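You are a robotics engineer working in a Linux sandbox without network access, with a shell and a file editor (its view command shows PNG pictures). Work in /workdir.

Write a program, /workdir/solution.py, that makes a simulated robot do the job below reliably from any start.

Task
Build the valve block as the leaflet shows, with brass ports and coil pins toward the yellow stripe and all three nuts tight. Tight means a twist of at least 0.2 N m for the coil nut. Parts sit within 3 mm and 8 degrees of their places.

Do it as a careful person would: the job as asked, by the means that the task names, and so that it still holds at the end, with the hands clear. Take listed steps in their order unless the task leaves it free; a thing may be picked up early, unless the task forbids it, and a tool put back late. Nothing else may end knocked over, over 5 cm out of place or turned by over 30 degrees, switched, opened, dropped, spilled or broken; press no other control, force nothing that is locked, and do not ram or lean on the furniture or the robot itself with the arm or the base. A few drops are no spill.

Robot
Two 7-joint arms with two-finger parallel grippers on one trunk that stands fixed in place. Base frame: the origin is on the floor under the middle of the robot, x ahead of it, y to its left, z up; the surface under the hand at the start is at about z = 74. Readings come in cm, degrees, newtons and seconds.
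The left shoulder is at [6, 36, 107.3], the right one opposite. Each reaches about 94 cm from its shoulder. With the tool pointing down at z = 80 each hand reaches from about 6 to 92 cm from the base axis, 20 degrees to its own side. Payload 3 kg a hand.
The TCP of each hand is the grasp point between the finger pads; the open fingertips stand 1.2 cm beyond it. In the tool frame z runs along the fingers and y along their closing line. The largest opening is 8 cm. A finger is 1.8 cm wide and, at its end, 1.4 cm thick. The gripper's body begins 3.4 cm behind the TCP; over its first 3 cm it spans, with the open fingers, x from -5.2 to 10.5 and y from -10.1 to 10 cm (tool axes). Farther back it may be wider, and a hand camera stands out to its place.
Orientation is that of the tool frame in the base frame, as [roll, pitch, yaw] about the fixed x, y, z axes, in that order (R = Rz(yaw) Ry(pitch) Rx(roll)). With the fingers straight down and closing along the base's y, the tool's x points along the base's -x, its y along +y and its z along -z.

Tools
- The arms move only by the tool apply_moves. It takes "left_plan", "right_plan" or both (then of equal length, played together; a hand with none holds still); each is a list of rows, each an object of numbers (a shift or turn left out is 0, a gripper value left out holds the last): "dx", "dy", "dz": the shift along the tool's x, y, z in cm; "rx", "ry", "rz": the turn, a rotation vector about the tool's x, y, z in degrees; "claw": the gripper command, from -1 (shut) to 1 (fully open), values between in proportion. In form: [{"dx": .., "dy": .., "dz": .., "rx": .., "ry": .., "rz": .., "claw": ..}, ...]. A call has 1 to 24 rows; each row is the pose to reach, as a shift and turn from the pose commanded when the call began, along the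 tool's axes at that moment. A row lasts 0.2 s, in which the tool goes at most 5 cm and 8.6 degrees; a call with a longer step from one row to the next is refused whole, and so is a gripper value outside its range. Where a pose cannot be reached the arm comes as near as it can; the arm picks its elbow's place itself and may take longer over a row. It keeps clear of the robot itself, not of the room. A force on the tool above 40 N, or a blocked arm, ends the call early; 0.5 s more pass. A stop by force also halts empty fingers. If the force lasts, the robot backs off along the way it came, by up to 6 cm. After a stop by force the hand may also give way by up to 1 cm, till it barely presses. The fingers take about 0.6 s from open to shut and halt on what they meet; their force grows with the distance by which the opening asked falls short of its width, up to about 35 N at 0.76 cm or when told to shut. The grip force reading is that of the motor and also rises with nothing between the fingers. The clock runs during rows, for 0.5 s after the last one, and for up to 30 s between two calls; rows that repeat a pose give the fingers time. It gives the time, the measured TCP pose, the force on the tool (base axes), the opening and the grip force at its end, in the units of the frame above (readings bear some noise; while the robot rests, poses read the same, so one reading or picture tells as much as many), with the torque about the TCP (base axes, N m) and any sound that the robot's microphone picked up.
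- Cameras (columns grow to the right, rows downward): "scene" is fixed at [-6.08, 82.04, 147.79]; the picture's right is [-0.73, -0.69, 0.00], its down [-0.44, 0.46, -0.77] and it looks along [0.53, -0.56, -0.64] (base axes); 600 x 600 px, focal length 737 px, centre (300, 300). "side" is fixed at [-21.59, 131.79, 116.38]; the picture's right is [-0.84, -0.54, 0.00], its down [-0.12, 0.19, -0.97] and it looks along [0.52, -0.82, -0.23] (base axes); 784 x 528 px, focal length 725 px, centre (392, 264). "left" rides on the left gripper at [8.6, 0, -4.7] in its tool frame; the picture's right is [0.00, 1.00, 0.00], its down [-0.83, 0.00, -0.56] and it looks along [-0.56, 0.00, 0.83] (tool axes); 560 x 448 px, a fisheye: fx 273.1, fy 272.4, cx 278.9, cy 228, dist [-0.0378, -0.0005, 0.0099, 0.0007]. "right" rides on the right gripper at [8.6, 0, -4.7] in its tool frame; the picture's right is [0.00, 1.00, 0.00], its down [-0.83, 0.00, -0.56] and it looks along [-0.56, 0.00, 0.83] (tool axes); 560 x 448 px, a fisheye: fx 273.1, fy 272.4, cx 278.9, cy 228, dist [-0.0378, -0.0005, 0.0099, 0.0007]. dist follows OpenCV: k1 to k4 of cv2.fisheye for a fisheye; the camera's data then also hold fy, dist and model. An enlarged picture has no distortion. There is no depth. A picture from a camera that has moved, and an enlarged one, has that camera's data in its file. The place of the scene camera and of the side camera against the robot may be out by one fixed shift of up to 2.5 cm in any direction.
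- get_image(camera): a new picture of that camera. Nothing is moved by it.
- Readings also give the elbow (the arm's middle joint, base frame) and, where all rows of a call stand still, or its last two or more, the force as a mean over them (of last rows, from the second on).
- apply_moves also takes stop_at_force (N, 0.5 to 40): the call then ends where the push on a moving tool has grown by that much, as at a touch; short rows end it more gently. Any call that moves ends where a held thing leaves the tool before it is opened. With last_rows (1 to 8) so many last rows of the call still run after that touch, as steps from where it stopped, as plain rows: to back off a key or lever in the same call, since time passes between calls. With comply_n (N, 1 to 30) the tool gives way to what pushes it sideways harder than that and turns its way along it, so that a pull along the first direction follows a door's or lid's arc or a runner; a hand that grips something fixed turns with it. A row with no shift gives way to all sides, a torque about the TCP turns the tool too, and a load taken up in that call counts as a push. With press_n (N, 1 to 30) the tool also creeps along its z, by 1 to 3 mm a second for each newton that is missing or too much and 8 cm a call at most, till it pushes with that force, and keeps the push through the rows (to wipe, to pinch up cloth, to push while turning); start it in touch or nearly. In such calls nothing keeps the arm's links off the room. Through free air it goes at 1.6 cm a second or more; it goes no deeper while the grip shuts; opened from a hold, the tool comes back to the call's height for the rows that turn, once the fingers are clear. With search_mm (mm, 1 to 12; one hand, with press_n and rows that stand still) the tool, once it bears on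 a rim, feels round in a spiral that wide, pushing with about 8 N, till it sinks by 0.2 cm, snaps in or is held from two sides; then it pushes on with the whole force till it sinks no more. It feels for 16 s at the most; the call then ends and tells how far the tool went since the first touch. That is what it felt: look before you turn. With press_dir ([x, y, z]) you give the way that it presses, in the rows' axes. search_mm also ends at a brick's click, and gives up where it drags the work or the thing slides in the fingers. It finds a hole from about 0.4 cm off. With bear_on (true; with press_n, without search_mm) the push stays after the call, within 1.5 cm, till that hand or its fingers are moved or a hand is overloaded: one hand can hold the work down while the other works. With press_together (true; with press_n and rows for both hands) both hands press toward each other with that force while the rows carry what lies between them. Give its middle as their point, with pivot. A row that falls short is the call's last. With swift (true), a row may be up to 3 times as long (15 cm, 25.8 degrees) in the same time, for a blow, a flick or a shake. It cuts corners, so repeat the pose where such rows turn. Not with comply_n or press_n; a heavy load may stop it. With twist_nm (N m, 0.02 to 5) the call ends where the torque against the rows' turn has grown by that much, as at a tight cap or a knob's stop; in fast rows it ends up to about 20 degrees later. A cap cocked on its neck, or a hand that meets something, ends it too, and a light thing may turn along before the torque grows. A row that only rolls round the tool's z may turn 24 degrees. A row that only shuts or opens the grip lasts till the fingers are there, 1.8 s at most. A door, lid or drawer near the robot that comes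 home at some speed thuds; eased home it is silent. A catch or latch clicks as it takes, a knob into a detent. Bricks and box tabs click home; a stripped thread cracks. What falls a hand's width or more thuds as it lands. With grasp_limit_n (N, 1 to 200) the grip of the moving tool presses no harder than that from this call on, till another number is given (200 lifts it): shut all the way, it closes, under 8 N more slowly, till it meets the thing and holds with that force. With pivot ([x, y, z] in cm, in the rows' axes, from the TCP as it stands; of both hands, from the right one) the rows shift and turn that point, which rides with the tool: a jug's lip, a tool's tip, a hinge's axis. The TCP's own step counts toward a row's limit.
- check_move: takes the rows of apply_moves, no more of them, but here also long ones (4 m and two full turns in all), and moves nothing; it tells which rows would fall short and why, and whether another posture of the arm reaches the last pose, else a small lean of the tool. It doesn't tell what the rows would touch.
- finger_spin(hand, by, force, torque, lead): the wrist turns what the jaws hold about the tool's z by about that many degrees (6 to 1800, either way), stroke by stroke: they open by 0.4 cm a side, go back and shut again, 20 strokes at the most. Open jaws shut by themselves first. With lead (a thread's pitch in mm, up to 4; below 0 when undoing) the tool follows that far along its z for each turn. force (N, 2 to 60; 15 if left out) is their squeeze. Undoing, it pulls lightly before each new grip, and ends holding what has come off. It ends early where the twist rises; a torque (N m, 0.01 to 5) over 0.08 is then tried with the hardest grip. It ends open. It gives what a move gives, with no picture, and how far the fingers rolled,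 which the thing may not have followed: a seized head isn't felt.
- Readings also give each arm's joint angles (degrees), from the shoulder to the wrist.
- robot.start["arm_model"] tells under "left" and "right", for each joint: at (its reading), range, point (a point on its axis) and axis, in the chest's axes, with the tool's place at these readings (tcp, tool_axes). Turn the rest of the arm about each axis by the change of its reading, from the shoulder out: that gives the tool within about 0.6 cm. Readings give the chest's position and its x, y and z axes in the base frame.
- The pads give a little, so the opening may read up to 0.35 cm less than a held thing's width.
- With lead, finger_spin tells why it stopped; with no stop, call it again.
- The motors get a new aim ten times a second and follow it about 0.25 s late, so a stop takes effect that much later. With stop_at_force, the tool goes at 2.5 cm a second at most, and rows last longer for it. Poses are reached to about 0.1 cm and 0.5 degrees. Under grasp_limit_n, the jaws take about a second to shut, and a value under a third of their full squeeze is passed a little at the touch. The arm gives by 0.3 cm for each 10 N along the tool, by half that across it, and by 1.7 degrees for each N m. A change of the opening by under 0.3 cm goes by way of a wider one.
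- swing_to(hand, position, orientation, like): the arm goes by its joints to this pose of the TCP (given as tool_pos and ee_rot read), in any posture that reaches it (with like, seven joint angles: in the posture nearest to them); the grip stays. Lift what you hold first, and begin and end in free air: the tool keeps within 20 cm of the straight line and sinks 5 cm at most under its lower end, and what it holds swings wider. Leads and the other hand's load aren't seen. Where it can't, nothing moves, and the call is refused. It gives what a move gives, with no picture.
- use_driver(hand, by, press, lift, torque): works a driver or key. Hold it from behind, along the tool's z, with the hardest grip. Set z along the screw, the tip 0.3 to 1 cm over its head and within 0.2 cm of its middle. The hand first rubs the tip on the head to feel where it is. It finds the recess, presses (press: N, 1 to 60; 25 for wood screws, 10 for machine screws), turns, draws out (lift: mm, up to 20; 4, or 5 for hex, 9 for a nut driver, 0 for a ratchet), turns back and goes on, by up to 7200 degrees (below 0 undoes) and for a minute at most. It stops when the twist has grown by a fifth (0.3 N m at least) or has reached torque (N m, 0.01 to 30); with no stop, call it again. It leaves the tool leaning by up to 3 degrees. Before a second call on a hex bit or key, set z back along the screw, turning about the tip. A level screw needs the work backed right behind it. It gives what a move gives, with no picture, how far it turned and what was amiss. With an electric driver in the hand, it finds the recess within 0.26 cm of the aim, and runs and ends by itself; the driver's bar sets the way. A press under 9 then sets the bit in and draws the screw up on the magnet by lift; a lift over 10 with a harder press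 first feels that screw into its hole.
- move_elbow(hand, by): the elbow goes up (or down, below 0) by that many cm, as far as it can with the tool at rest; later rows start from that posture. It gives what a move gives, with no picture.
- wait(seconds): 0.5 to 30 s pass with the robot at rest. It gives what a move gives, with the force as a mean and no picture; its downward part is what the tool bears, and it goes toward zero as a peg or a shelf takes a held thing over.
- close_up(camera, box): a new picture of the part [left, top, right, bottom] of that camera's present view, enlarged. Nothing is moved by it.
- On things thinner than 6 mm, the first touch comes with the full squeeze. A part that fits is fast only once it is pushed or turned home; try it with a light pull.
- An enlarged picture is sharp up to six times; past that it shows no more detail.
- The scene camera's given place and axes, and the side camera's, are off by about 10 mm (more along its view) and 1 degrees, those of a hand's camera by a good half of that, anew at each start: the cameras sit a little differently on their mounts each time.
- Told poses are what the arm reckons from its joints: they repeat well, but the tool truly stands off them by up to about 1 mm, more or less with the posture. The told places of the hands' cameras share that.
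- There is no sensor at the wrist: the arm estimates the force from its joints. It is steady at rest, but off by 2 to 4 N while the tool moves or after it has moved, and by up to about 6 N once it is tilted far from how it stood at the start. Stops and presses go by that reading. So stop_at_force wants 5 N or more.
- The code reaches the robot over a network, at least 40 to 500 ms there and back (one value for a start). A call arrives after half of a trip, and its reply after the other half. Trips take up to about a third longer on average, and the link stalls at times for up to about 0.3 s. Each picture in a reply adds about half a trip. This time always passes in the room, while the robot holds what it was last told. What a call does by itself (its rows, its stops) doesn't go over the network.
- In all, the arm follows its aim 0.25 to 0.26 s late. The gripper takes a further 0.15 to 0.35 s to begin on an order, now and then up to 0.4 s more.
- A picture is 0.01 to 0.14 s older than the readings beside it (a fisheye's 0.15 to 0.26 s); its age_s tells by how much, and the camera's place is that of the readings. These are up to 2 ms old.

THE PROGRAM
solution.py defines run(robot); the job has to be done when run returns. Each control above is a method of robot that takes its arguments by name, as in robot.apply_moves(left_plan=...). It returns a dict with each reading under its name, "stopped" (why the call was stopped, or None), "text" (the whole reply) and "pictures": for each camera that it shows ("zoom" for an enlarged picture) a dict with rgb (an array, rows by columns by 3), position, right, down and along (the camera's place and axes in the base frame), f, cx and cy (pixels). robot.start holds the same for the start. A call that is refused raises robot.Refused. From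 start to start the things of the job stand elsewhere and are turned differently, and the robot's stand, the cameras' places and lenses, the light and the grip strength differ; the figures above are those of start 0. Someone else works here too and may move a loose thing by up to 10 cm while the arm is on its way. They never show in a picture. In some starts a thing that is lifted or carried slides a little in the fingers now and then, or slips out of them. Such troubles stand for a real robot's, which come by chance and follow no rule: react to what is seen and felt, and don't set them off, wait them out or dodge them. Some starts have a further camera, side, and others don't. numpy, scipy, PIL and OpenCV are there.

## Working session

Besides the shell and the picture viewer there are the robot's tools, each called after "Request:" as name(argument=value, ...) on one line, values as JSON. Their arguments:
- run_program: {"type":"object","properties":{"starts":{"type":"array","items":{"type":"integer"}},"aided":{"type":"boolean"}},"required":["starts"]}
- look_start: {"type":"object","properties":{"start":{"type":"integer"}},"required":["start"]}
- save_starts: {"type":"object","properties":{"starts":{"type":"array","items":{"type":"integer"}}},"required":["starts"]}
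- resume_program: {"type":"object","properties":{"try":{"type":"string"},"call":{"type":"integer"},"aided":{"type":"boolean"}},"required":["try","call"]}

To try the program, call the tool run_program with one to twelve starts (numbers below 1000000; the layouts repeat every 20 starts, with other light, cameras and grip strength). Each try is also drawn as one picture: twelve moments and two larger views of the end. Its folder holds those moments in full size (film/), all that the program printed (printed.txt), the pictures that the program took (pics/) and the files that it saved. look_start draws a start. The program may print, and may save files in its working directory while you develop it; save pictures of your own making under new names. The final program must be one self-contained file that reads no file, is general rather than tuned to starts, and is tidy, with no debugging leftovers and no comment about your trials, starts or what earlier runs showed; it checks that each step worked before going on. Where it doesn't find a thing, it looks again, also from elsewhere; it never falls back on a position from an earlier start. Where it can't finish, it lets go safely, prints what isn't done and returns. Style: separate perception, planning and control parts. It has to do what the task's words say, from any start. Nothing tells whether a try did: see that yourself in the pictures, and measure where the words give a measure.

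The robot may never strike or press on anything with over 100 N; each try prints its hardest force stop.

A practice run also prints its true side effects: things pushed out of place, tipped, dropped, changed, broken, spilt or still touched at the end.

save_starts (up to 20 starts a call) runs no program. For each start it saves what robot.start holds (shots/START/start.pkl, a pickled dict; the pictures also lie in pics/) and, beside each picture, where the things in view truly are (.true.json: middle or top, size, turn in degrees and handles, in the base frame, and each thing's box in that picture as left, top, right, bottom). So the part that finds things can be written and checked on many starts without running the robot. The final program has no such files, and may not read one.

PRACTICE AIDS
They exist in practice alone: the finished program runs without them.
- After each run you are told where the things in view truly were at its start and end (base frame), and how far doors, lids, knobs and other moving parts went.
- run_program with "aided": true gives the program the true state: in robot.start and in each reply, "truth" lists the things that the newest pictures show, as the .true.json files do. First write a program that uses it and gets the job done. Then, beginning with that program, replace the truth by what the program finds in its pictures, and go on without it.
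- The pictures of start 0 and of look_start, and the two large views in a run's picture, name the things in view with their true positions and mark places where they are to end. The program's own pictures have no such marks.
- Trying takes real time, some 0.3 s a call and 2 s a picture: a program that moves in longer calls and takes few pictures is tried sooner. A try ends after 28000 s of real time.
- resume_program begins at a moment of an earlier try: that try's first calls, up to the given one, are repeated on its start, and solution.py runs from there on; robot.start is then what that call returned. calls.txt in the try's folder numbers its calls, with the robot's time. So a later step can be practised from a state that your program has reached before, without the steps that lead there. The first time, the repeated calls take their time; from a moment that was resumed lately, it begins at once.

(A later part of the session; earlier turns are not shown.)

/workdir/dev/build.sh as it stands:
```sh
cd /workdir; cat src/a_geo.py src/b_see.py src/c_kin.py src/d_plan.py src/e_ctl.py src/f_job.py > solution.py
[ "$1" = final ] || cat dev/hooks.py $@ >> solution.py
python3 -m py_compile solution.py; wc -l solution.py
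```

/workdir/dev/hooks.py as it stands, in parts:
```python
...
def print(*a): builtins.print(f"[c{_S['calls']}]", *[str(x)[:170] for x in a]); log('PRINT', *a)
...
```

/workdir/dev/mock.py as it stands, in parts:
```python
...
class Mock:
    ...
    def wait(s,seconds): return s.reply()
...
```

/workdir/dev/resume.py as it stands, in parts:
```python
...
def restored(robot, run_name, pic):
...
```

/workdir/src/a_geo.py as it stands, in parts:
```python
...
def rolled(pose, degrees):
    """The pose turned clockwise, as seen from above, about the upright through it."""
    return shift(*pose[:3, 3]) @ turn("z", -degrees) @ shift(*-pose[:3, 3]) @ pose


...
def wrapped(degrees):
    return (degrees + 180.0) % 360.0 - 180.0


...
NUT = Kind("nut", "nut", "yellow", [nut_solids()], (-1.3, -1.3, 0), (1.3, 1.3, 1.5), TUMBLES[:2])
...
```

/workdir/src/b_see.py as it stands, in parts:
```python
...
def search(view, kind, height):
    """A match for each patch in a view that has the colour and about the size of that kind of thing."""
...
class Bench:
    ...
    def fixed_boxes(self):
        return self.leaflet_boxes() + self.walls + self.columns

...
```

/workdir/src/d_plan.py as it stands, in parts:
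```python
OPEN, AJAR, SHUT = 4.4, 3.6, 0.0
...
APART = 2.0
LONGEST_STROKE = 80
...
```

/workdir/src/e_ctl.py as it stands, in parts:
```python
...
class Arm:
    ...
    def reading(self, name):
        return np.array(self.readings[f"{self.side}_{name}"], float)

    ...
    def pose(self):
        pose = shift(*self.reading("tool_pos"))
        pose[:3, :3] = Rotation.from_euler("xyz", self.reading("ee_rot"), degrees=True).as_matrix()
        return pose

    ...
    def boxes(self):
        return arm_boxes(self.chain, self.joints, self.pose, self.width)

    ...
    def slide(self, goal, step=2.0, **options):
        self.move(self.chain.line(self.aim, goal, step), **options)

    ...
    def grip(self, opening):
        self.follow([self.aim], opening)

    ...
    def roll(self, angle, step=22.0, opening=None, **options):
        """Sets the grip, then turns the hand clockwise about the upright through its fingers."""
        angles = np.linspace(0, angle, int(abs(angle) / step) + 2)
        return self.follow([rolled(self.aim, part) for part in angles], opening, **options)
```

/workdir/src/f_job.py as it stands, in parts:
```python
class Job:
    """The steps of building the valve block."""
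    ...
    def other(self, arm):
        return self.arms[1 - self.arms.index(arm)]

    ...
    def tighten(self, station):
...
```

View /tmp/m.png

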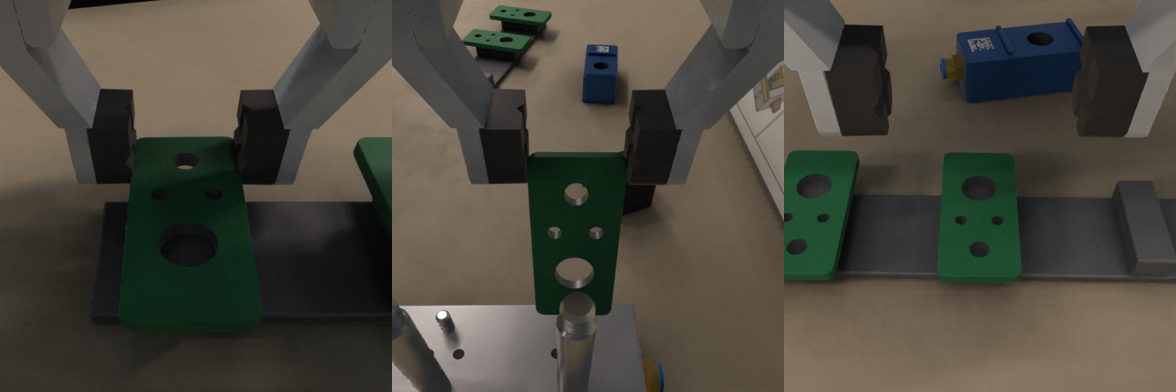

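```bash
cd /workdir; cat > dev/tw3.py <<'E'
import sys,re,glob,numpy as np
def rd(l,s,k): return eval(re.search(s+'_'+k+r': (\[.*?\]|\S+)',l)[1])
for run in sys.argv[1:]:
    L=open(glob.glob(f'/workdir/runs/{run}*/full.txt')[0]).readlines(); last=0; out=[]
    for i,l in enumerate(L):
        if 'twist_nm' in l:
            n=int(l.split()[0]); s='left' if 'left_plan' in l else 'right'
            if n-last>8: out.append(f"\n c{n} {s} g{rd(l,s,'finger_force')}")
            last=n; T=[rd(L[i+k],s,'wrist_torque')[2] for k in (0,1)]; Y=[rd(L[i+k],s,'joint angles')[6] for k in (0,1)]
            out.append(f"{'s' if 'stopped in' in l else ''}{T[0]-T[1]:.2f}/{Y[0]-Y[1]:.1f}")
    print(run,*out)
E
python3 dev/tw3.py 034_start189 034_start112 034_start137 034_start140 034_start179 | sed 's/0\./\./g' | cut -c1-250; sed -n '700,703p' runs/034_start189/full.txt | sed 's/left_tool.*left_elbow//' | cut -c1-560
```

```text
034_start189 
 c519 left g25.3 -.08/-.1 .03/.0 -.02/.0 .03/.0 .03/.0 s-.06/-.2 .16/.0 .12/.0 s-.10/-.5 s.01/.0 -.05/.5 .03/.0 
 c593 left g25.8 -.02/.0 .01/.1 -.05/-.4 -.02/.0 -.05/.0 s-.10/-.1 s.04/.0 .13/.0 .15/.0 .03/.0 
 c656 right g26.2 .00/-.1 -.02/-.2 .01/.4 -.03/.0 .02/-.1 .16/-.2 .15/.0 .17/.0 .20/-.5 .09/-.2 .14/.0 -.01/-.1 .10/.0 -.08/.0 .04/.0 .03/-.1 .04/.0 -.01/-.1 
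 c763 right g25.5 .17/-.2 .13/.0 .17/.0 .07/.0 s.12/-.4 .17/-.5 .17/-.1 .15/-.1 .17/-.4 .18/-.2 .21/-.6 .27/-.7 .13/.0 .12/-.1 .21/.0 .15/.0 .19/-.1 .23/.5 .22/-.5 
 c876 right g25.7 .19/.0 .10/-.5 .15/-.1 .13/.0 .20/-.5 .04/.0 .16/.0 .18/-.1 .18/-.2 .17/-.5 .22/-.5 .20/-.5 .19/.0 .18/-.6 .16/-.7 .19/.0 .20/-.5 .19/.0 
 c984 right g26.0 .24/-.5 .33/-.5 .25/-.4 .22/.0 .23/-.5 .31/-.5 s-.02/.0 .31/-.4 .23/-.4 .24/-.5 .30/-.4 .34/-.4 .13/-.4 .26/-.4 .29/-.5 .26/-.6 .32/-.6 .20/-.5 
 c1093 right g26.1 .10/.0 .11/-.2 s.01/.0 .03/.0 .13/.0 .06/.0 .07/.0 .12/-.1 .07/.1 s.05/.0 s.16/.0 .05/-.2 -.01/.0 .02/.0
034_start112 
 c380 right g32.7 .00/-.1 -.03/-.2 -.01/-.1 .06/.0 .00/.0 s-.17/.5 s-.18/.2 .33/-.5 .29/-.5 
 c442 left g33.2 -.05/.0 .02/.0 -.01/-.3 -.03/-.1 .03/.0 .08/-.1 s-.15/.0 .17/.0 .16/.1 .07/.8 .23/.0 .21/.4 .18/.4 .16/.4 .25/.0 .23/.3 .32/.5 s.02/.2 s.07/.0 .25/.4 .20/.5 .27/.5 
 c548 left g32.6 .08/.0 .05/.0 -.03/.0 .00/.0 .06/.0 .13/.1 .17/.5 .22/.6 s-.03/.0 s.01/-.1 .29/.7 .24/.5
034_start137 
 c405 left g22.3 -.02/.0 -.02/.0 -.03/-.1 -.03/-.1 -.02/.0 s-.15/-.1 s-.09/-.1 .22/.6 .18/.4 
 c460 left g22.6 -.03/.0 -.01/.0 -.01/.0 .02/.0 .01/.0 s-.08/.0 s-.08/.0 .04/.0 .13/.0 
 c513 right g23.3 .07/.4 .02/.0 -.02/-.1 .00/-.1 .01/.0 .01/-.1 .05/-.1 .14/.0 .26/-.5 .18/-.5 s-.01/.0 .19/-.5 s.09/-.2 .14/-.5 s.16/.0 .14/-.5 .16/-.4 .17/-.5 s-.09/.0 .15/-.5 .09/.0 s.06/.0 s-.05/.0 .01/.0 .05/.0 -.14/.0
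034_start140 
 c525 left g2.5 -.01/.0 -.02/.0 .01/.0 -.03/.0 -.01/.0 s-.08/-.3 .21/.5 s.09/.0 s-.05/.0 .19/.5 .26/.3 
 c591 left g21.1 .04/-.1 -.03/.0 -.08/-.1 -.06/.0 .01/.0 .12/.1 s.10/.1 s.09/.0 .16/.3 .12/.4 .09/.1 
 c656 left g21.5 -.05/.2 .07/-.4 .02/.1 -.03/.2 .06/.2 -.05/.1 -.06/.1 s-.09/.0 s-.04/-.2 .11/.6 .19/.2 .17/.5
034_start179 
 c375 right g41.8 -.05/.0 -.04/-.1 .06/.0 -.03/.1 .05/.4 s-.10/.1 s-.01/.5 s.04/.0 .49/-.5 
 c429 left g41.7 -.01/.0 .05/-.1 -.05/.0 .00/.0 .03/.0 .11/.0 s-.12/.0 s-.16/-.1 .41/.5 .50/-.1 .58/-.1 
 c491 left g41.4 .03/.0 .03/.0 -.04/.0 .02/.0 .00/.0 -.09/.0 s-.06/-.1 s-.14/.0 .08/.0 .02/.1 .17/.1
700 apply_moves {'right_plan': (21, {'dx': 0.0, 'dy': -0.0, 'dz': 0.0, 'rx': 0.0, 'ry': -0.0, 'rz': 80.0}), 'twist_nm': 0.27} clock: 1506.7 | : [30.1, 25.7, 126.79] | right_tool_pos: [49.44, -11.53, 83.73] | right_ee_rot: [180.0, 0.2, -150.8] | right_ft_force: [2.5, 1.2, 1.1] | right_wrist_torque: [-0.06, 0.08, -0.21] | right_width: 2.46 | right_finger_force: 26.5 | right_joint angles: [34.5, 16.3, -4.7, 137.8, 3.0, 25.7, -2.0] | right_elbow: [20.2, -27.1, 135.29] | right joints allow a turn about the tool's z of: [160.0, -250.0]
701 apply_moves {'right_plan': (1, {'dx': 0.0, 'dy': -0.0, 'dz': 0.0, 'rx': -0.0, 'ry': 0.0, 'rz': 0.0, 'claw': -0.09999999999999998})} clock: 1507.9 | : [30.1, 25.7, 126.79] | right_tool_pos: [49.42, -11.47, 83.72] | right_ee_rot: [180.0, 0.2, -150.8] | right_ft_force: [-0.5, 0.5, 0.8] | right_mean force: [0.11, 0.25, 1.04] | right_wrist_torque: [-0.01, 0.11, -0.2] | right_width: 3.56 | right_finger_force: 0.2 | right_joint angles: [34.5, 16.3, -4.7, 137.8, 3.0, 25.7, -1.9] | right_elbow: [20.22, -27.0, 135.3] | right joints allow a turn about the tool'
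702 apply_moves {'right_plan': (11, {'dx': 0.0, 'dy': -0.0, 'dz': 0.0, 'rx': -0.0, 'ry': -0.0, 'rz': -80.0})} clock: 1510.8 | : [30.1, 25.7, 126.79] | right_tool_pos: [49.37, -11.47, 83.75] | right_ee_rot: [-179.9, -0.2, -70.6] | right_ft_force: [1.5, 0.5, 0.9] | right_wrist_torque: [0.02, 0.35, -0.21] | right_width: 3.56 | right_finger_force: 0.0 | right_joint angles: [21.7, 16.4, 7.2, 137.7, -5.1, 26.0, -76.1] | right_elbow: [21.2, -28.79, 135.32] | right joints allow a turn about the tool's z of: [240.0, -170.0]
703 apply_moves {'right_plan': (1, {'dx': -0.0, 'dy': -0.0, 'dz': 0.0, 'rx': 0.0, 'ry': 0.0, 'rz': 0.0, 'claw': -1.0})} clock: 1512.1 | : [30.1, 25.7, 126.79] | right_tool_pos: [49.37, -11.47, 83.75] | right_ee_rot: [-179.9, -0.2, -70.8] | right_ft_force: [1.4, 0.7, 1.3] | right_mean force: [1.48, 0.69, 1.07] | right_wrist_torque: [0.0, 0.32, -0.24] | right_width: 2.51 | right_finger_force: 26.1 | right_joint angles: [21.7, 16.4, 7.2, 137.7, -5.1, 26.0, -76.0] | right_elbow: [21.2, -28.79, 135.32] | right joints allow a turn about the tool's z of: [240.0
```

```bash
cd /workdir; ls runs | sed 's/_start.*//' | uniq -c | tr '\n' ' '; cat dev/resume.py; for i in 1 2 3 4 5 6; do echo "-- x$i"; head -c 1100 dev/x$i.py; done; for r in 021 022 023; do echo == $r; ls -d runs/$r*; head -c 1500 runs/$r*/printed.txt; done
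```

```text
      1 002       1 003       1 004       1 005       1 006       1 007       1 008       1 009       1 010       1 011       1 012       1 013       2 014       8 015       1 016       1 017       1 018       4 019       8 020       1 021       1 022       1 023       1 024       1 025      10 026       4 027      10 028      12 034 
# ---- resume harness: rebuilds the job's knowledge from an earlier try's pictures
def restored(robot, run_name, pic):
    import glob
    K = {k.name: k for k in (PLATE, *BODIES, COIL, NUT)}
    def load(n):
        f = f'/workdir/runs/{run_name}/v{n}.pkl'; d = pickle.load(open(f, 'rb')); d['pic'] = dict(d['pic'], rgb=cv2.imread(f[:-3] + 'jpg')[..., ::-1]); return d
    D = [load(n) for n in range(1, pic + 1)]
    def init(self, robot, arm):
        mine = [d for d in D if d['side'] == arm.side]; self.robot, self.arm = robot, arm
        allv = [pickle.load(open(f, 'rb')) for f in glob.glob(f'/workdir/runs/{run_name}/v*.pkl')]
        self.error = max((d['error'] for d in allv if d['side'] == arm.side), key=lambda e: norm(e - np.eye(4)))
        self.told_mount, self.table_hue = mine[-1]['told'], mine[-1]['hue']
        self.lens = View(mine[0]['pic'], camera_pose(mine[0]['pic']), self.table_hue)
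    HandCamera.__init__ = init
    job = Job(_Spy(robot)); b = job.bench; d = D[-1]; cams = {a.side: a.camera for a in job.arms}
    views = [View(x['pic'], x['tool'] @ x['told'], x['hue']).corrected(cams[x['side']].error).without(hand_boxes(x['width'] + .35, x['tool'])[:7] + [Box(*o) for o in x['other']]) for x in D[:6]]
    b.leaflet, b.manifold = d['leaflet'], d['manifold']; b.find_walls(views); b.find_parts(views)
    for a in job.arms: a.chain.walls = b.walls
    b.stacks = [[K[n] for n in s] for s in d['stacks']]; b.loose = [Thing(K[n], p) for n, p in d['loose']]
    job.bodies = read_leaflet(views, b.leaflet); job.surveys = 1
    return job
def run(robot):
    t = time.time()
    try: go_on(robot)
    except Exception: builtins.print(traceback.format_exc()[-1200:]); log(traceback.format_exc())
    j = _S['job']; builtins.print('END', [len(s) for s in j.bench.stacks], j.tight, f"{time.time() - t:.0f}s real")
-- x1

def run(robot):
    robot=_Spy(robot); job=Job(robot); arm=job.arms[0]; rec=[]
    def note(tag):
        rec.append((tag,arm.aim,arm.pose,arm.joints,arm.reading('elbow')))
        log(tag,arm.joints,arm.reading('elbow'),to_vector(inv(arm.aim)@arm.pose))
    for pos in ((38,23,100),(55,10,108)):
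        arm.travel(arm.chain.compose(np.r_[pos,0,0,85]),[]); note('start')
        for k in range(2):
            for a in (42.5,)*4+(-42.5,)*4: arm.roll(a); note('roll %d'%a)
        for k in range(2):
            for a in (170,-170): arm.roll(a); note('roll %d'%a)
        arm.roll(170,8); note('slow roll 170')
        r=robot.move_elbow(hand='left',by=20); arm.readings.update(r); note('elbow up'); log(r['text'][:300])
        arm.roll(60); note('roll 60')
        arm.move([arm.aim]*10); note('still')
        r=robot.move_elbow(hand='left',by=20); arm.readings.update(r); note('elbow up'); log(r['text'][:300])
        arm.roll(-140); note('roll -140')
        arm.roll(-140); note('roll -140')
        try:
            r=robot.move_elbow(hand='left',by=20); arm.readings.update(r); note('elbow -- x2

def run(robot):
    builtins.print([k for k in robot.start if not k.startswith(('left','right'))])
    robot=_Spy(robot); arm=Arm.__new__(Arm); arm.robot=robot; arm.side='left'; arm.readings=dict(robot.start); arm.load=None
    arm.aim=arm.pose; hover=arm.aim
    class C:
        def line(s,a,b,step):
            n=max(1,int(np.ceil(norm((b-a)[:3,3])/step))); return [shift(*(a-b)[:3,3]*(1-t))@b for t in np.linspace(0,1,n+1)[1:]]
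    arm.chain=C(); z0=hover[2,3]; log(z0)
    def wiggle(r,n=10,turns=2):
        c=arm.aim; a=np.arange(n*turns)*2*np.pi/n
        arm.follow([shift(r*np.cos(t),r*np.sin(t))@c for t in a]+[c])
    k=0
    for mode in ['w.18']+['none']*4+['w.18']*6+['w.24']*6+['search']*6:
        off=.13*np.array([np.cos(k*2.4),np.sin(k*2.4)])*(k>0); k+=1
        arm.slide(shift(*off)@hover); arm.slide(level(arm.aim,z0-1.1),.3)
        if mode[0]=='w': wiggle(float(mode[1:]))
        s=arm.lower(z0-2.6,.3); s2=None
        if s>.2 and mode in('search',):
            t=_S['clock']; arm.follow([arm.aim]*2,press_n=8,search_mm=2); s2=arm.pose[2,3]-z0; log([l for l in arm.readin-- x3
def run(robot):
    robot=_Spy(robot); j=Job(robot); L,R=j.arms; import re
    def P(p,e):
        T=shift(*p); T[:3,:3]=Rotation.from_euler('xyz',e,degrees=True).as_matrix(); return T
    off=np.array([-4,0,16]); rng=np.random.default_rng(0); out=[]
    j.park(R)
    for lp,rp in ((P([55.05,15.47,76.89]+off,[-173.2,24,102.1]),P([59.2,6.06,88.72]+off,[179.3,.2,-74.9])),):
        L.slide(lp,4.5); R.slide(shift(0,-14,0)@rp,4.5)
        for step in (4.5,1.0):
            R.follow(R.chain.line(R.aim,shift(0,3.5,0)@rp,step)); builtins.print(step,R.pose[:3,3]-off,[l for l in R.readings['text'].split('\n') if 'reach' in l], hand_clearance(R.pose,R.width,L.boxes(),20), R.joints, L.joints)
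            if step==1: robot.close_up(camera='scene',box=[150,50,500,400]); robot.close_up(camera='side',box=[250,50,600,350])
            R.slide(shift(0,-14,0)@rp,4.5)
        for k in range(150):
            goal=shift(*(rng.uniform(-1,1,3)*(14,4,6)+(-3,12,2)))@rp@turn('z',rng.uniform(-150,90))
            mid=shift(0,-24,0)@goal; poses=[mid]+[shift(0,-24+2*i,0)@goal for i in range(1,13)]
            r-- x4

def run(robot):
    def t(name, **k):
        try:
            r = robot.swing_to(**k); builtins.print(name, 'OK', r[k['hand'] + '_tool_pos'], r['stopped'], r['clock'], r[k['hand'] + '_joint angles'])
        except robot.Refused as e: builtins.print(name, 'REFUSED', e)
    t('free', hand='left', position=[45, 50, 108], orientation=[180, 0, 180])
    t('near table', hand='left', position=[45, 50, 76.0], orientation=[180, 0, 180])
    t('back', hand='left', position=[45, 50, 108], orientation=[180, 0, 180])
    t('in table', hand='left', position=[45, 50, 74.6], orientation=[180, 0, 180])
    t('back', hand='left', position=[45, 50, 108], orientation=[180, 0, 180])
-- x5

def go_on(robot):
    job = restored(robot, '020_start42', 114); job.bench.stacks[2].append(NUT)
    for station in (1, 0, 2): job.tighten(station)
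    job.finish()
-- x6

def go_on(robot):
    job = restored(robot, RUN, PIC); rng = np.random.default_rng(SEED)
    for kind in KINDS():
        for attempt in range(4):
            try:
                if attempt: job.recover(); only(job, kind)
                arm = job.fetch(kind, 1); break
            except job.troubles as t: print(kind.name, t)
        else: continue
        job.planner.setbacks.clear(); job.bench.felt.clear()
        try:
            home = arm.aim; arm.rise(TRAVEL_HEIGHT)
            if kind is PLATE:
                c = job.bench.rest[-1].pose; p = moved(c, (rng.uniform(-4, 4), rng.uniform(-1, 1), 0)); mid = moved(arm.aim, arm.load.middle)
                job.go(arm, level(shift(*(p - mid)) @ arm.aim, 84))
            else:
                arm.slide(level(arm.aim, 85) @ turn('y', rng.uniform(0, 45)) @ turn('x', rng.choice([-28, 28])))
            arm.grip(5.0); arm.grip(SHUT); _S['last'] = kind, arm.pose[:3, 3]
            job.recover(); only(job, kind)
            tr = _S['truth']
        except job.troubles as t: print('drop', t); job.recover()
    job.finish()
def only(job, kin== 021
runs/021_start48
4.5 [59.3   9.47 88.75] [] 3.3909357352039544 [ 28.7  23.7  16.6  90.5  -6.6  67.3 -58.5] [  4.2   2.9  16.  140.2  40.4  36.9 -92.1]
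1.0 [59.22  9.52 88.71] [] 3.344500062320704 [ 27.8  23.8  17.8  90.5  -7.2  67.3 -58.2] [  4.2   2.9  16.  140.2  40.4  36.9 -92.1]
right hand would fall short: row 9, 10, 11, 12, 13 (row 9: the arm would meet the other arm; short by 1.5 cm and 0.0 degrees; no clear posture reaches the last pose from here; it does with the tool turned by [27.0, 13.0, 0.0] degrees about the base axes)
right hand would fall short: row 11, 12, 13 (row 11: the arm would meet the other arm; short by 1.5 cm and 0.0 degrees; no clear posture reaches the last pose from here)
== 022
runs/022_start0
free OK [44.98, 50.04, 108.02] None 1.9 [-10.3, -24.0, -8.9, 141.9, -4.0, 61.8, -16.4]
near table OK [45.02, 50.03, 75.98] None 4.3 [7.2, 24.0, -18.8, 148.0, 41.3, 11.9, -50.8]
back OK [45.01, 50.01, 107.98] None 6.8 [-21.5, -23.6, 1.6, 141.7, 0.8, 62.0, -20.5]
in table OK [45.83, 49.3, 75.47] stopped (left hand): the force on the tool passed its limit at 40 N (the readings are from after the stop); the commanded pose is now the measured one 9.4 [10.5, 25.9, -20.7, 145.5, 50.1, 14.8, -57.3]
back OK [44.98, 49.98, 107.98] None 11.9 [-21.5, -23.8, 1.6, 142.1, 0.8, 61.5, -20.4]
== 023
runs/023_start42
[c15] Tightening nut 2: the left arm stopped: it fell short.
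[c17] Tightening nut 2: the left arm stopped: it fell short.
[c19] Tightening nut 2: the left arm stopped: it fell short.
[c21] Tightening nut 2: the left arm stopped: it fell short.
[c23] Tightening nut 2: the left arm stopped: it fell short.
[c25] Tightening nut 2: the left arm stopped: it fell short.
[c27] Tightening nut 2: the left arm stopped: it fell short.
[c28] Tightening nut 1: the left arm stopped: it fell short.
[c30] Tightening nut 1: the left arm stopped: it fell short.
[c32] Tightening nut 1: the left arm stopped: it fell short.
[c34] Tightening nut 1: the left arm stopped: it fell short.
[c36] Tightening nut 1: the left arm stopped: it fell short.
[c38] Tightening nut 1: the left arm stopped: it fell short.
[c40] Tightening nut 1: the left arm stopped: it fell short.
[c41] Tightening nut 3: the left arm stopped: it fell short.
[c43] Tightening nut 3: the left arm stopped: it fell short.
[c45] Tightening nut 3: the left arm stopped: it fell short.
[c47] Tightening nut 3: the left arm stopped: it fell short.
[c49] Tightening nut 3: the left arm stopped: it fell short.
[c51] Tightening nut 3: the left arm stopped: it fell short.
[c53] Tightening nut 3: the left arm stopped: it fell short.
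[c55] The hands are not parked: the left arm stopped: it fell short.
[c55] Not done: the nut of station 1 is not known to be tight.
[c55] Not done: the nut of station 2 is not known to be tight.
[c55] Not done: the nut 
```

```bash
cd /workdir; grep 'fit nut 2' runs/034_start140/log.txt; cat > dev/x7.py <<'E'

def go_on(robot):
    job = restored(robot, RUN, PIC); job.bench.stacks[2].append(NUT); R = job.robot
    def angle(arm):
        R.get_image(camera='scene'); R.get_image(camera=arm.side); tr = _S['truth']; tr = tr if isinstance(tr, list) else sum(tr.values(), [])
        m = [t for t in tr if t['name'] == 'valve manifold']; n = min((t for t in tr if t['name'] == 'coil nut'), key=lambda t: norm(t['centre'] - arm.pose[:3, 3]))
        return f"{wrapped(m[0]['yaw'] - n['yaw']):.0f}" if m else f"?{n['yaw']}"
    T = lambda arm: arm.reading('wrist_torque')[2]
    def stroke(arm, start, a, step, tq=0.7, waits=0):
        arm.slide(start); arm.grip(SHUT); t0 = T(arm); s = arm.roll(a, step, twist_nm=tq); ts = [T(arm)]
        for _ in range(waits): arm.readings.update(R.wait(seconds=0.5)); ts.append(T(arm))
        arm.grip(AJAR); t1 = T(arm)
        return f"{a}/{step}{'s' if s else ''}:" + ','.join(f'{t - t1:.2f}' for t in ts)
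    def tut(self, arm, middle):
        room = self.bench.fixed_boxes() + self.other(arm).boxes()
        first, L = self.planner.stroke(arm, middle, arm.joints, room, APART - 0.5, LONGEST_STROKE); start = rolled(middle, first)
        builtins.print(arm.side, angle(arm), *[f'{stroke(arm, start, L, 4.1)}@{angle(arm)}' for _ in range(int(640 / L) + 1)])
        builtins.print(' ', *[f'{stroke(arm, start, a, s, waits=2)}@{angle(arm)}' for a, s in ((3, 1), (10, .5), (20, 1), (20, 4.1), (40, 8), (L, 14), (L, 22), (L, 22), (L, 22))])
        arm.slide(middle); r = R.finger_spin(hand=arm.side, by=20, force=40, torque=0.25); arm.readings.update(r); arm.aim = arm.pose
        builtins.print('  spin', angle(arm), r['stopped'], [l for l in r['text'].split('\n') if not l.startswith(('left', 'right', 'chest', 'truth', 'clock')) and len(l) < 400])
    Job.turn_until_tight = tut
    for station in (0, 1, 2): job.tighten(station)
E
L=$(grep 'fit nut 2' runs/034_start140/log.txt); P=$(echo "$L" | sed 's/.* p\([0-9]*\)\].*/\1/'); echo "RUN, PIC = '034_start140', $P" >> dev/x7.py; sh dev/build.sh dev/resume.py dev/x7.py
```

```text
2134 solution.py
```

```bash
cd /workdir; L=$(grep 'fit  *nut 2' runs/034_start140/log.txt); echo $L; P=$(echo "$L" | sed 's/.* p\([0-9]*\)\].*/\1/'); sed -i '$d' dev/x7.py; echo "RUN, PIC = '034_start140', $P" >> dev/x7.py; sh dev/build.sh dev/resume.py dev/x7.py; tail -1 solution.py
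```

```text
[967s c511 p105] fit nut 2 -> None
2134 solution.py
RUN, PIC = '034_start140', 105
```

Request:
resume_program(try="034_start140", call=511, aided=true)

```text
start 140: the program ran to its end; ended at 3170 s after 1357 calls; force stops 0; side effects: none; picture: runs/035_start140/film.png
truly, at the start (base frame, cm): valve manifold middle [46.7, 7.9, 78.5], turned -176.0 degrees; seal plate middle [45.9, 47.8, 75.6], turned -105.0 degrees; valve body middle [54.1, 37.5, 75.2], turned 178.0 degrees; solenoid coil middle [55.1, 21.7, 75.4], turned -62.0 degrees; seal plate middle [44.3, 41.8, 75.6], turned -105.0 degrees; valve body middle [43.5, 62.4, 75.2], turned 20.0 degrees; solenoid coil middle [65.1, -7.8, 75.4], turned -173.0 degrees; seal plate middle [42.7, 35.8, 75.6], turned -105.0 degrees; valve body middle [33.9, 23.6, 75.2], turned 142.0 degrees; solenoid coil middle [37.9, -7.9, 75.4], turned -131.0 degrees; coil nut middle [50.7, -11.9, 74.7], turned -179.0 degrees; coil nut middle [60.3, -25.1, 74.7], turned -169.0 degrees; coil nut middle [59.5, -18.7, 74.7], turned -62.0 degrees; leaflet middle [75.5, 18.6, 87.3], turned -86.0 degrees; seal rest middle [44.3, 41.8, 74.7], turned -105.0 degrees
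truly, at the end (base frame, cm): valve manifold middle [46.7, 7.9, 78.5], turned 175.0 degrees; seal plate middle [41.8, 8.4, 77.0], turned 175.0 degrees; valve body middle [52.8, 7.8, 78.4], turned 174.0 degrees; solenoid coil middle [52.7, 7.0, 80.8], turned 175.0 degrees; seal plate middle [52.8, 7.3, 77.0], turned 175.0 degrees; valve body middle [47.3, 8.3, 78.4], turned 173.0 degrees; solenoid coil middle [47.3, 7.4, 80.8], turned 171.0 degrees; seal plate middle [47.2, 7.8, 77.0], turned 174.0 degrees; valve body middle [41.9, 8.8, 78.4], turned 175.0 degrees; solenoid coil middle [41.8, 8.0, 80.8], turned 173.0 degrees; coil nut middle [41.7, 7.4, 82.9], turned -10.0 degrees; coil nut middle [52.7, 6.4, 82.9], turned -32.0 degrees; coil nut middle [47.2, 6.9, 82.9], turned 67.0 degrees; leaflet middle [75.5, 18.6, 87.3], turned -86.0 degrees; blue plug middle [34.0, 69.5, 74.7], turned -90.0 degrees; blue plug middle [34.0, 75.5, 74.7], turned -90.0 degrees
09,0.03,0.04@-146 20/1:0.19,0.09,0.14@-146 20/4.1:0.18,0.10,0.10@-145 40/8:0.03,-0.02,-0.02@-145 80/14:0.14,0.11,0.02@-145 80/22:0.03,0.05,-0.02@-145 80/22:-0.08,-0.06,-0.10@-145 80/22:-0.02,-0.12,0.08@-145
  spin -145 None ['fingers rolled: 20.0', 'strokes: 1']
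left 32 75/4.1:0.03@107 75/4.1:-0.05@-178 75/4.1:0.01@-103 75/4.1:0.05@-28 75/4.1:-0.04@47 75/4.1:0.04@96 75/4.1:0.01@97 75/4.1:0.13@97 75/4.1:0.02@98
[c275] Tightening nut 2: row 2 steps farther than a row can; nothing moved.
left 101 80/4.1:0.12@101 80/4.1:0.11@101 80/4.1:0.07@102 80/4.1:0.02@102 80/4.1:0.00@102 80/4.1:-0.01@103 80/4.1:-0.06@102 80/4.1:-0.07@102 80/4.1:0.03@103
[c421] Tightening nut 2: row 2 steps farther than a row can; nothing moved.
[c450] Tightening nut 2: no clear way for the arm.
right 103 70/4.1:0.01@103 70/4.1:-0.07@103 70/4.1:-0.06@104 70/4.1:-0.13@104 70/4.1:-0.04@104 70/4.1:0.02@104 70/4.1:0.12@104 70/4.1:-0.06@105 70/4.1:-0.07@104 70/4.1:0.02@104
[c594] Tightening nut 2: row 2 steps farther than a row can; nothing moved.
left 104 60/4.1:0.01@105 60/4.1:0.07@105 60/4.1:0.07@105 60/4.1:0.10@105 60/4.1:0.16@105 60/4.1:0.07@105 60/4.1:0.05@105 60/4.1:0.02@105 60/4.1:0.04@106 60/4.1:0.14@106 60/4.1:0.05@106
[c757] Tightening nut 2: row 2 steps farther than a row can; nothing moved.
right 106 80/4.1:0.01@106 80/4.1:-0.06@106 80/4.1:-0.07@106 80/4.1:0.01@107 80/4.1:-0.02@107 80/4.1:0.03@107 80/4.1:-0.16@106 80/4.1:0.01@106 80/4.1:-0.12@106
[c896] Tightening nut 2: row 2 steps farther than a row can; nothing moved.
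left 107 80/4.1:0.09@106 80/4.1:0.12@107 80/4.1:0.16@107 80/4.1:0.10@107 80/4.1:0.11@107 80/4.1:0.00@107 80/4.1:0.03@107 80/4.1:0.12@107 80/4.1:-0.16@107
[c1043] Tightening nut 2: row 2 steps farther than a row can; nothing moved.
left 108 80/4.1:0.15@107 80/4.1:0.03@107 80/4.1:-0.05@108 80/4.1:0.08@107 80/4.1:0.08@107 80/4.1:0.11@107 80/4.1:0.20@108 80/4.1:0.01@108 80/4.1:0.09@108
[c1191] Tightening nut 2: row 2 steps farther than a row can; nothing moved.
left 106 60/4.1:0.00@165 60/4.1:0.04@-134 60/4.1:0.03@-73 60/4.1:0.04@-13 60/4.1:0.04@45 60/4.1:-0.05@105 60/4.1:0.03@163 60/4.1:0.19@-180 60/4.1:0.21@-179 60/4.1:0.12@-178 60/4.1:0.13@-178
  3/1:0.15,0.08,0.11@-178 10/0.5:0.13,0.17,0.08@-177 20/1:-0.06,-0.05,-0.06@-177 20/4.1:0.02,0.03,0.02@-176 40/8:0.13,0.02,0.05@-177 60/14:0.22,0.05,0.00@-176 60/22:0.10,0.04,0.11@-176 60/22:-0.02,0.06,0.12@-176 60/22:0.00,-0.07,0.04@-175
  spin -175 None ['fingers rolled: 20.0', 'strokes: 1']
END [4, 4, 4] {0, 2} 4344s real
```

```bash
cd /workdir; ls; ls dev src; cat dev/build.sh; grep -n "def " src/f_job.py
```

```text
__pycache__
dev
pics
runs
shots
solution.py
src
start0
view
dev:
C.pkl
base.py
build.sh
cal0.npy
cal0.py
col.py
collect.py
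ctx.sh
data.py
drop.sh
drops.py
e1.py
ed.py
ends.py
fc.py
final_v1.py
hooks.py
kin.py
layouts.py
lib.py
meas.py
meas2.py
meas3.py
mock.py
mock.sh
mont.py
orth.py
probe.py
resume.py
slides.py
summ.py
t_a.py
t_arms.py
t_arms2.py
t_arms3.py
t_cal.py
t_drop.py
t_face.py
t_face2.py
t_first.py
t_held.py
t_inhand.py
t_k.py
t_light.py
t_light2.py
t_lim.py
t_man.py
t_nutm.py
t_part.py
t_plan.py
t_post.py
t_route.py
t_sp.py
t_start.py
t_sur.py
t_sv.py
t_tight.py
t_v.py
t_w.py
t_why.py
t_wide.py
t_x.py
tw.py
tw2.py
tw3.py
x1.py
x2.py
x3.py
x4.py
x5.py
x6.py
x7.py

src:
a_geo.py
b_see.py
c_kin.py
d_plan.py
e_ctl.py
f_job.py
cd /workdir; cat src/a_geo.py src/b_see.py src/c_kin.py src/d_plan.py src/e_ctl.py src/f_job.py > solution.py
[ "$1" = final ] || cat dev/hooks.py $@ >> solution.py
python3 -m py_compile solution.py; wc -l solution.py
12:    def __init__(self, robot):
24:    def other(self, arm):
27:    def go(self, arm, goal, opening=None):
30:    def park(self, arm):
34:    def work_at(self, arm, goal, opening=None):
38:    def look(self, arm):
41:    def survey(self):
53:    def calibrate(self, arm):
73:    def get_ready(self):
86:    def take_stock(self):
91:    def see_station(self, arm, station):
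95:    def check_station(self, arm, kind, station):
101:    def visit_station(self, kind, station):
112:    def take(self, thing, grasp):
128:    def see_load(self, arm):
133:    def let_go(self, arm, opening):
138:    def set_down(self, arm, pose):
145:    def fetch(self, kind, station):
163:    def carry_to_post(self, kind, station):
177:    def take_on_post(self, kind, station, place):
187:    def seated(self, arm, station):
191:    def release_pose(self, arm, station):
197:    def slide_on(self, arm, station):
215:    def screw_on(self, arm, station):
241:    def twist(self, arm, start, angle, torque):
254:    def turn_until_tight(self, arm, middle):
272:    def turn_nut(self, arm, grip, station):
287:    def hold_and_turn(self, plan, station):
303:    def tighten(self, station):
320:    def draw_back(self):
333:    def recover(self):
344:    def put_on(self, kind, station, place):
354:    def fit(self, kind, station):
371:    def build(self):
386:    def finish(self):
402:def run(robot):
```

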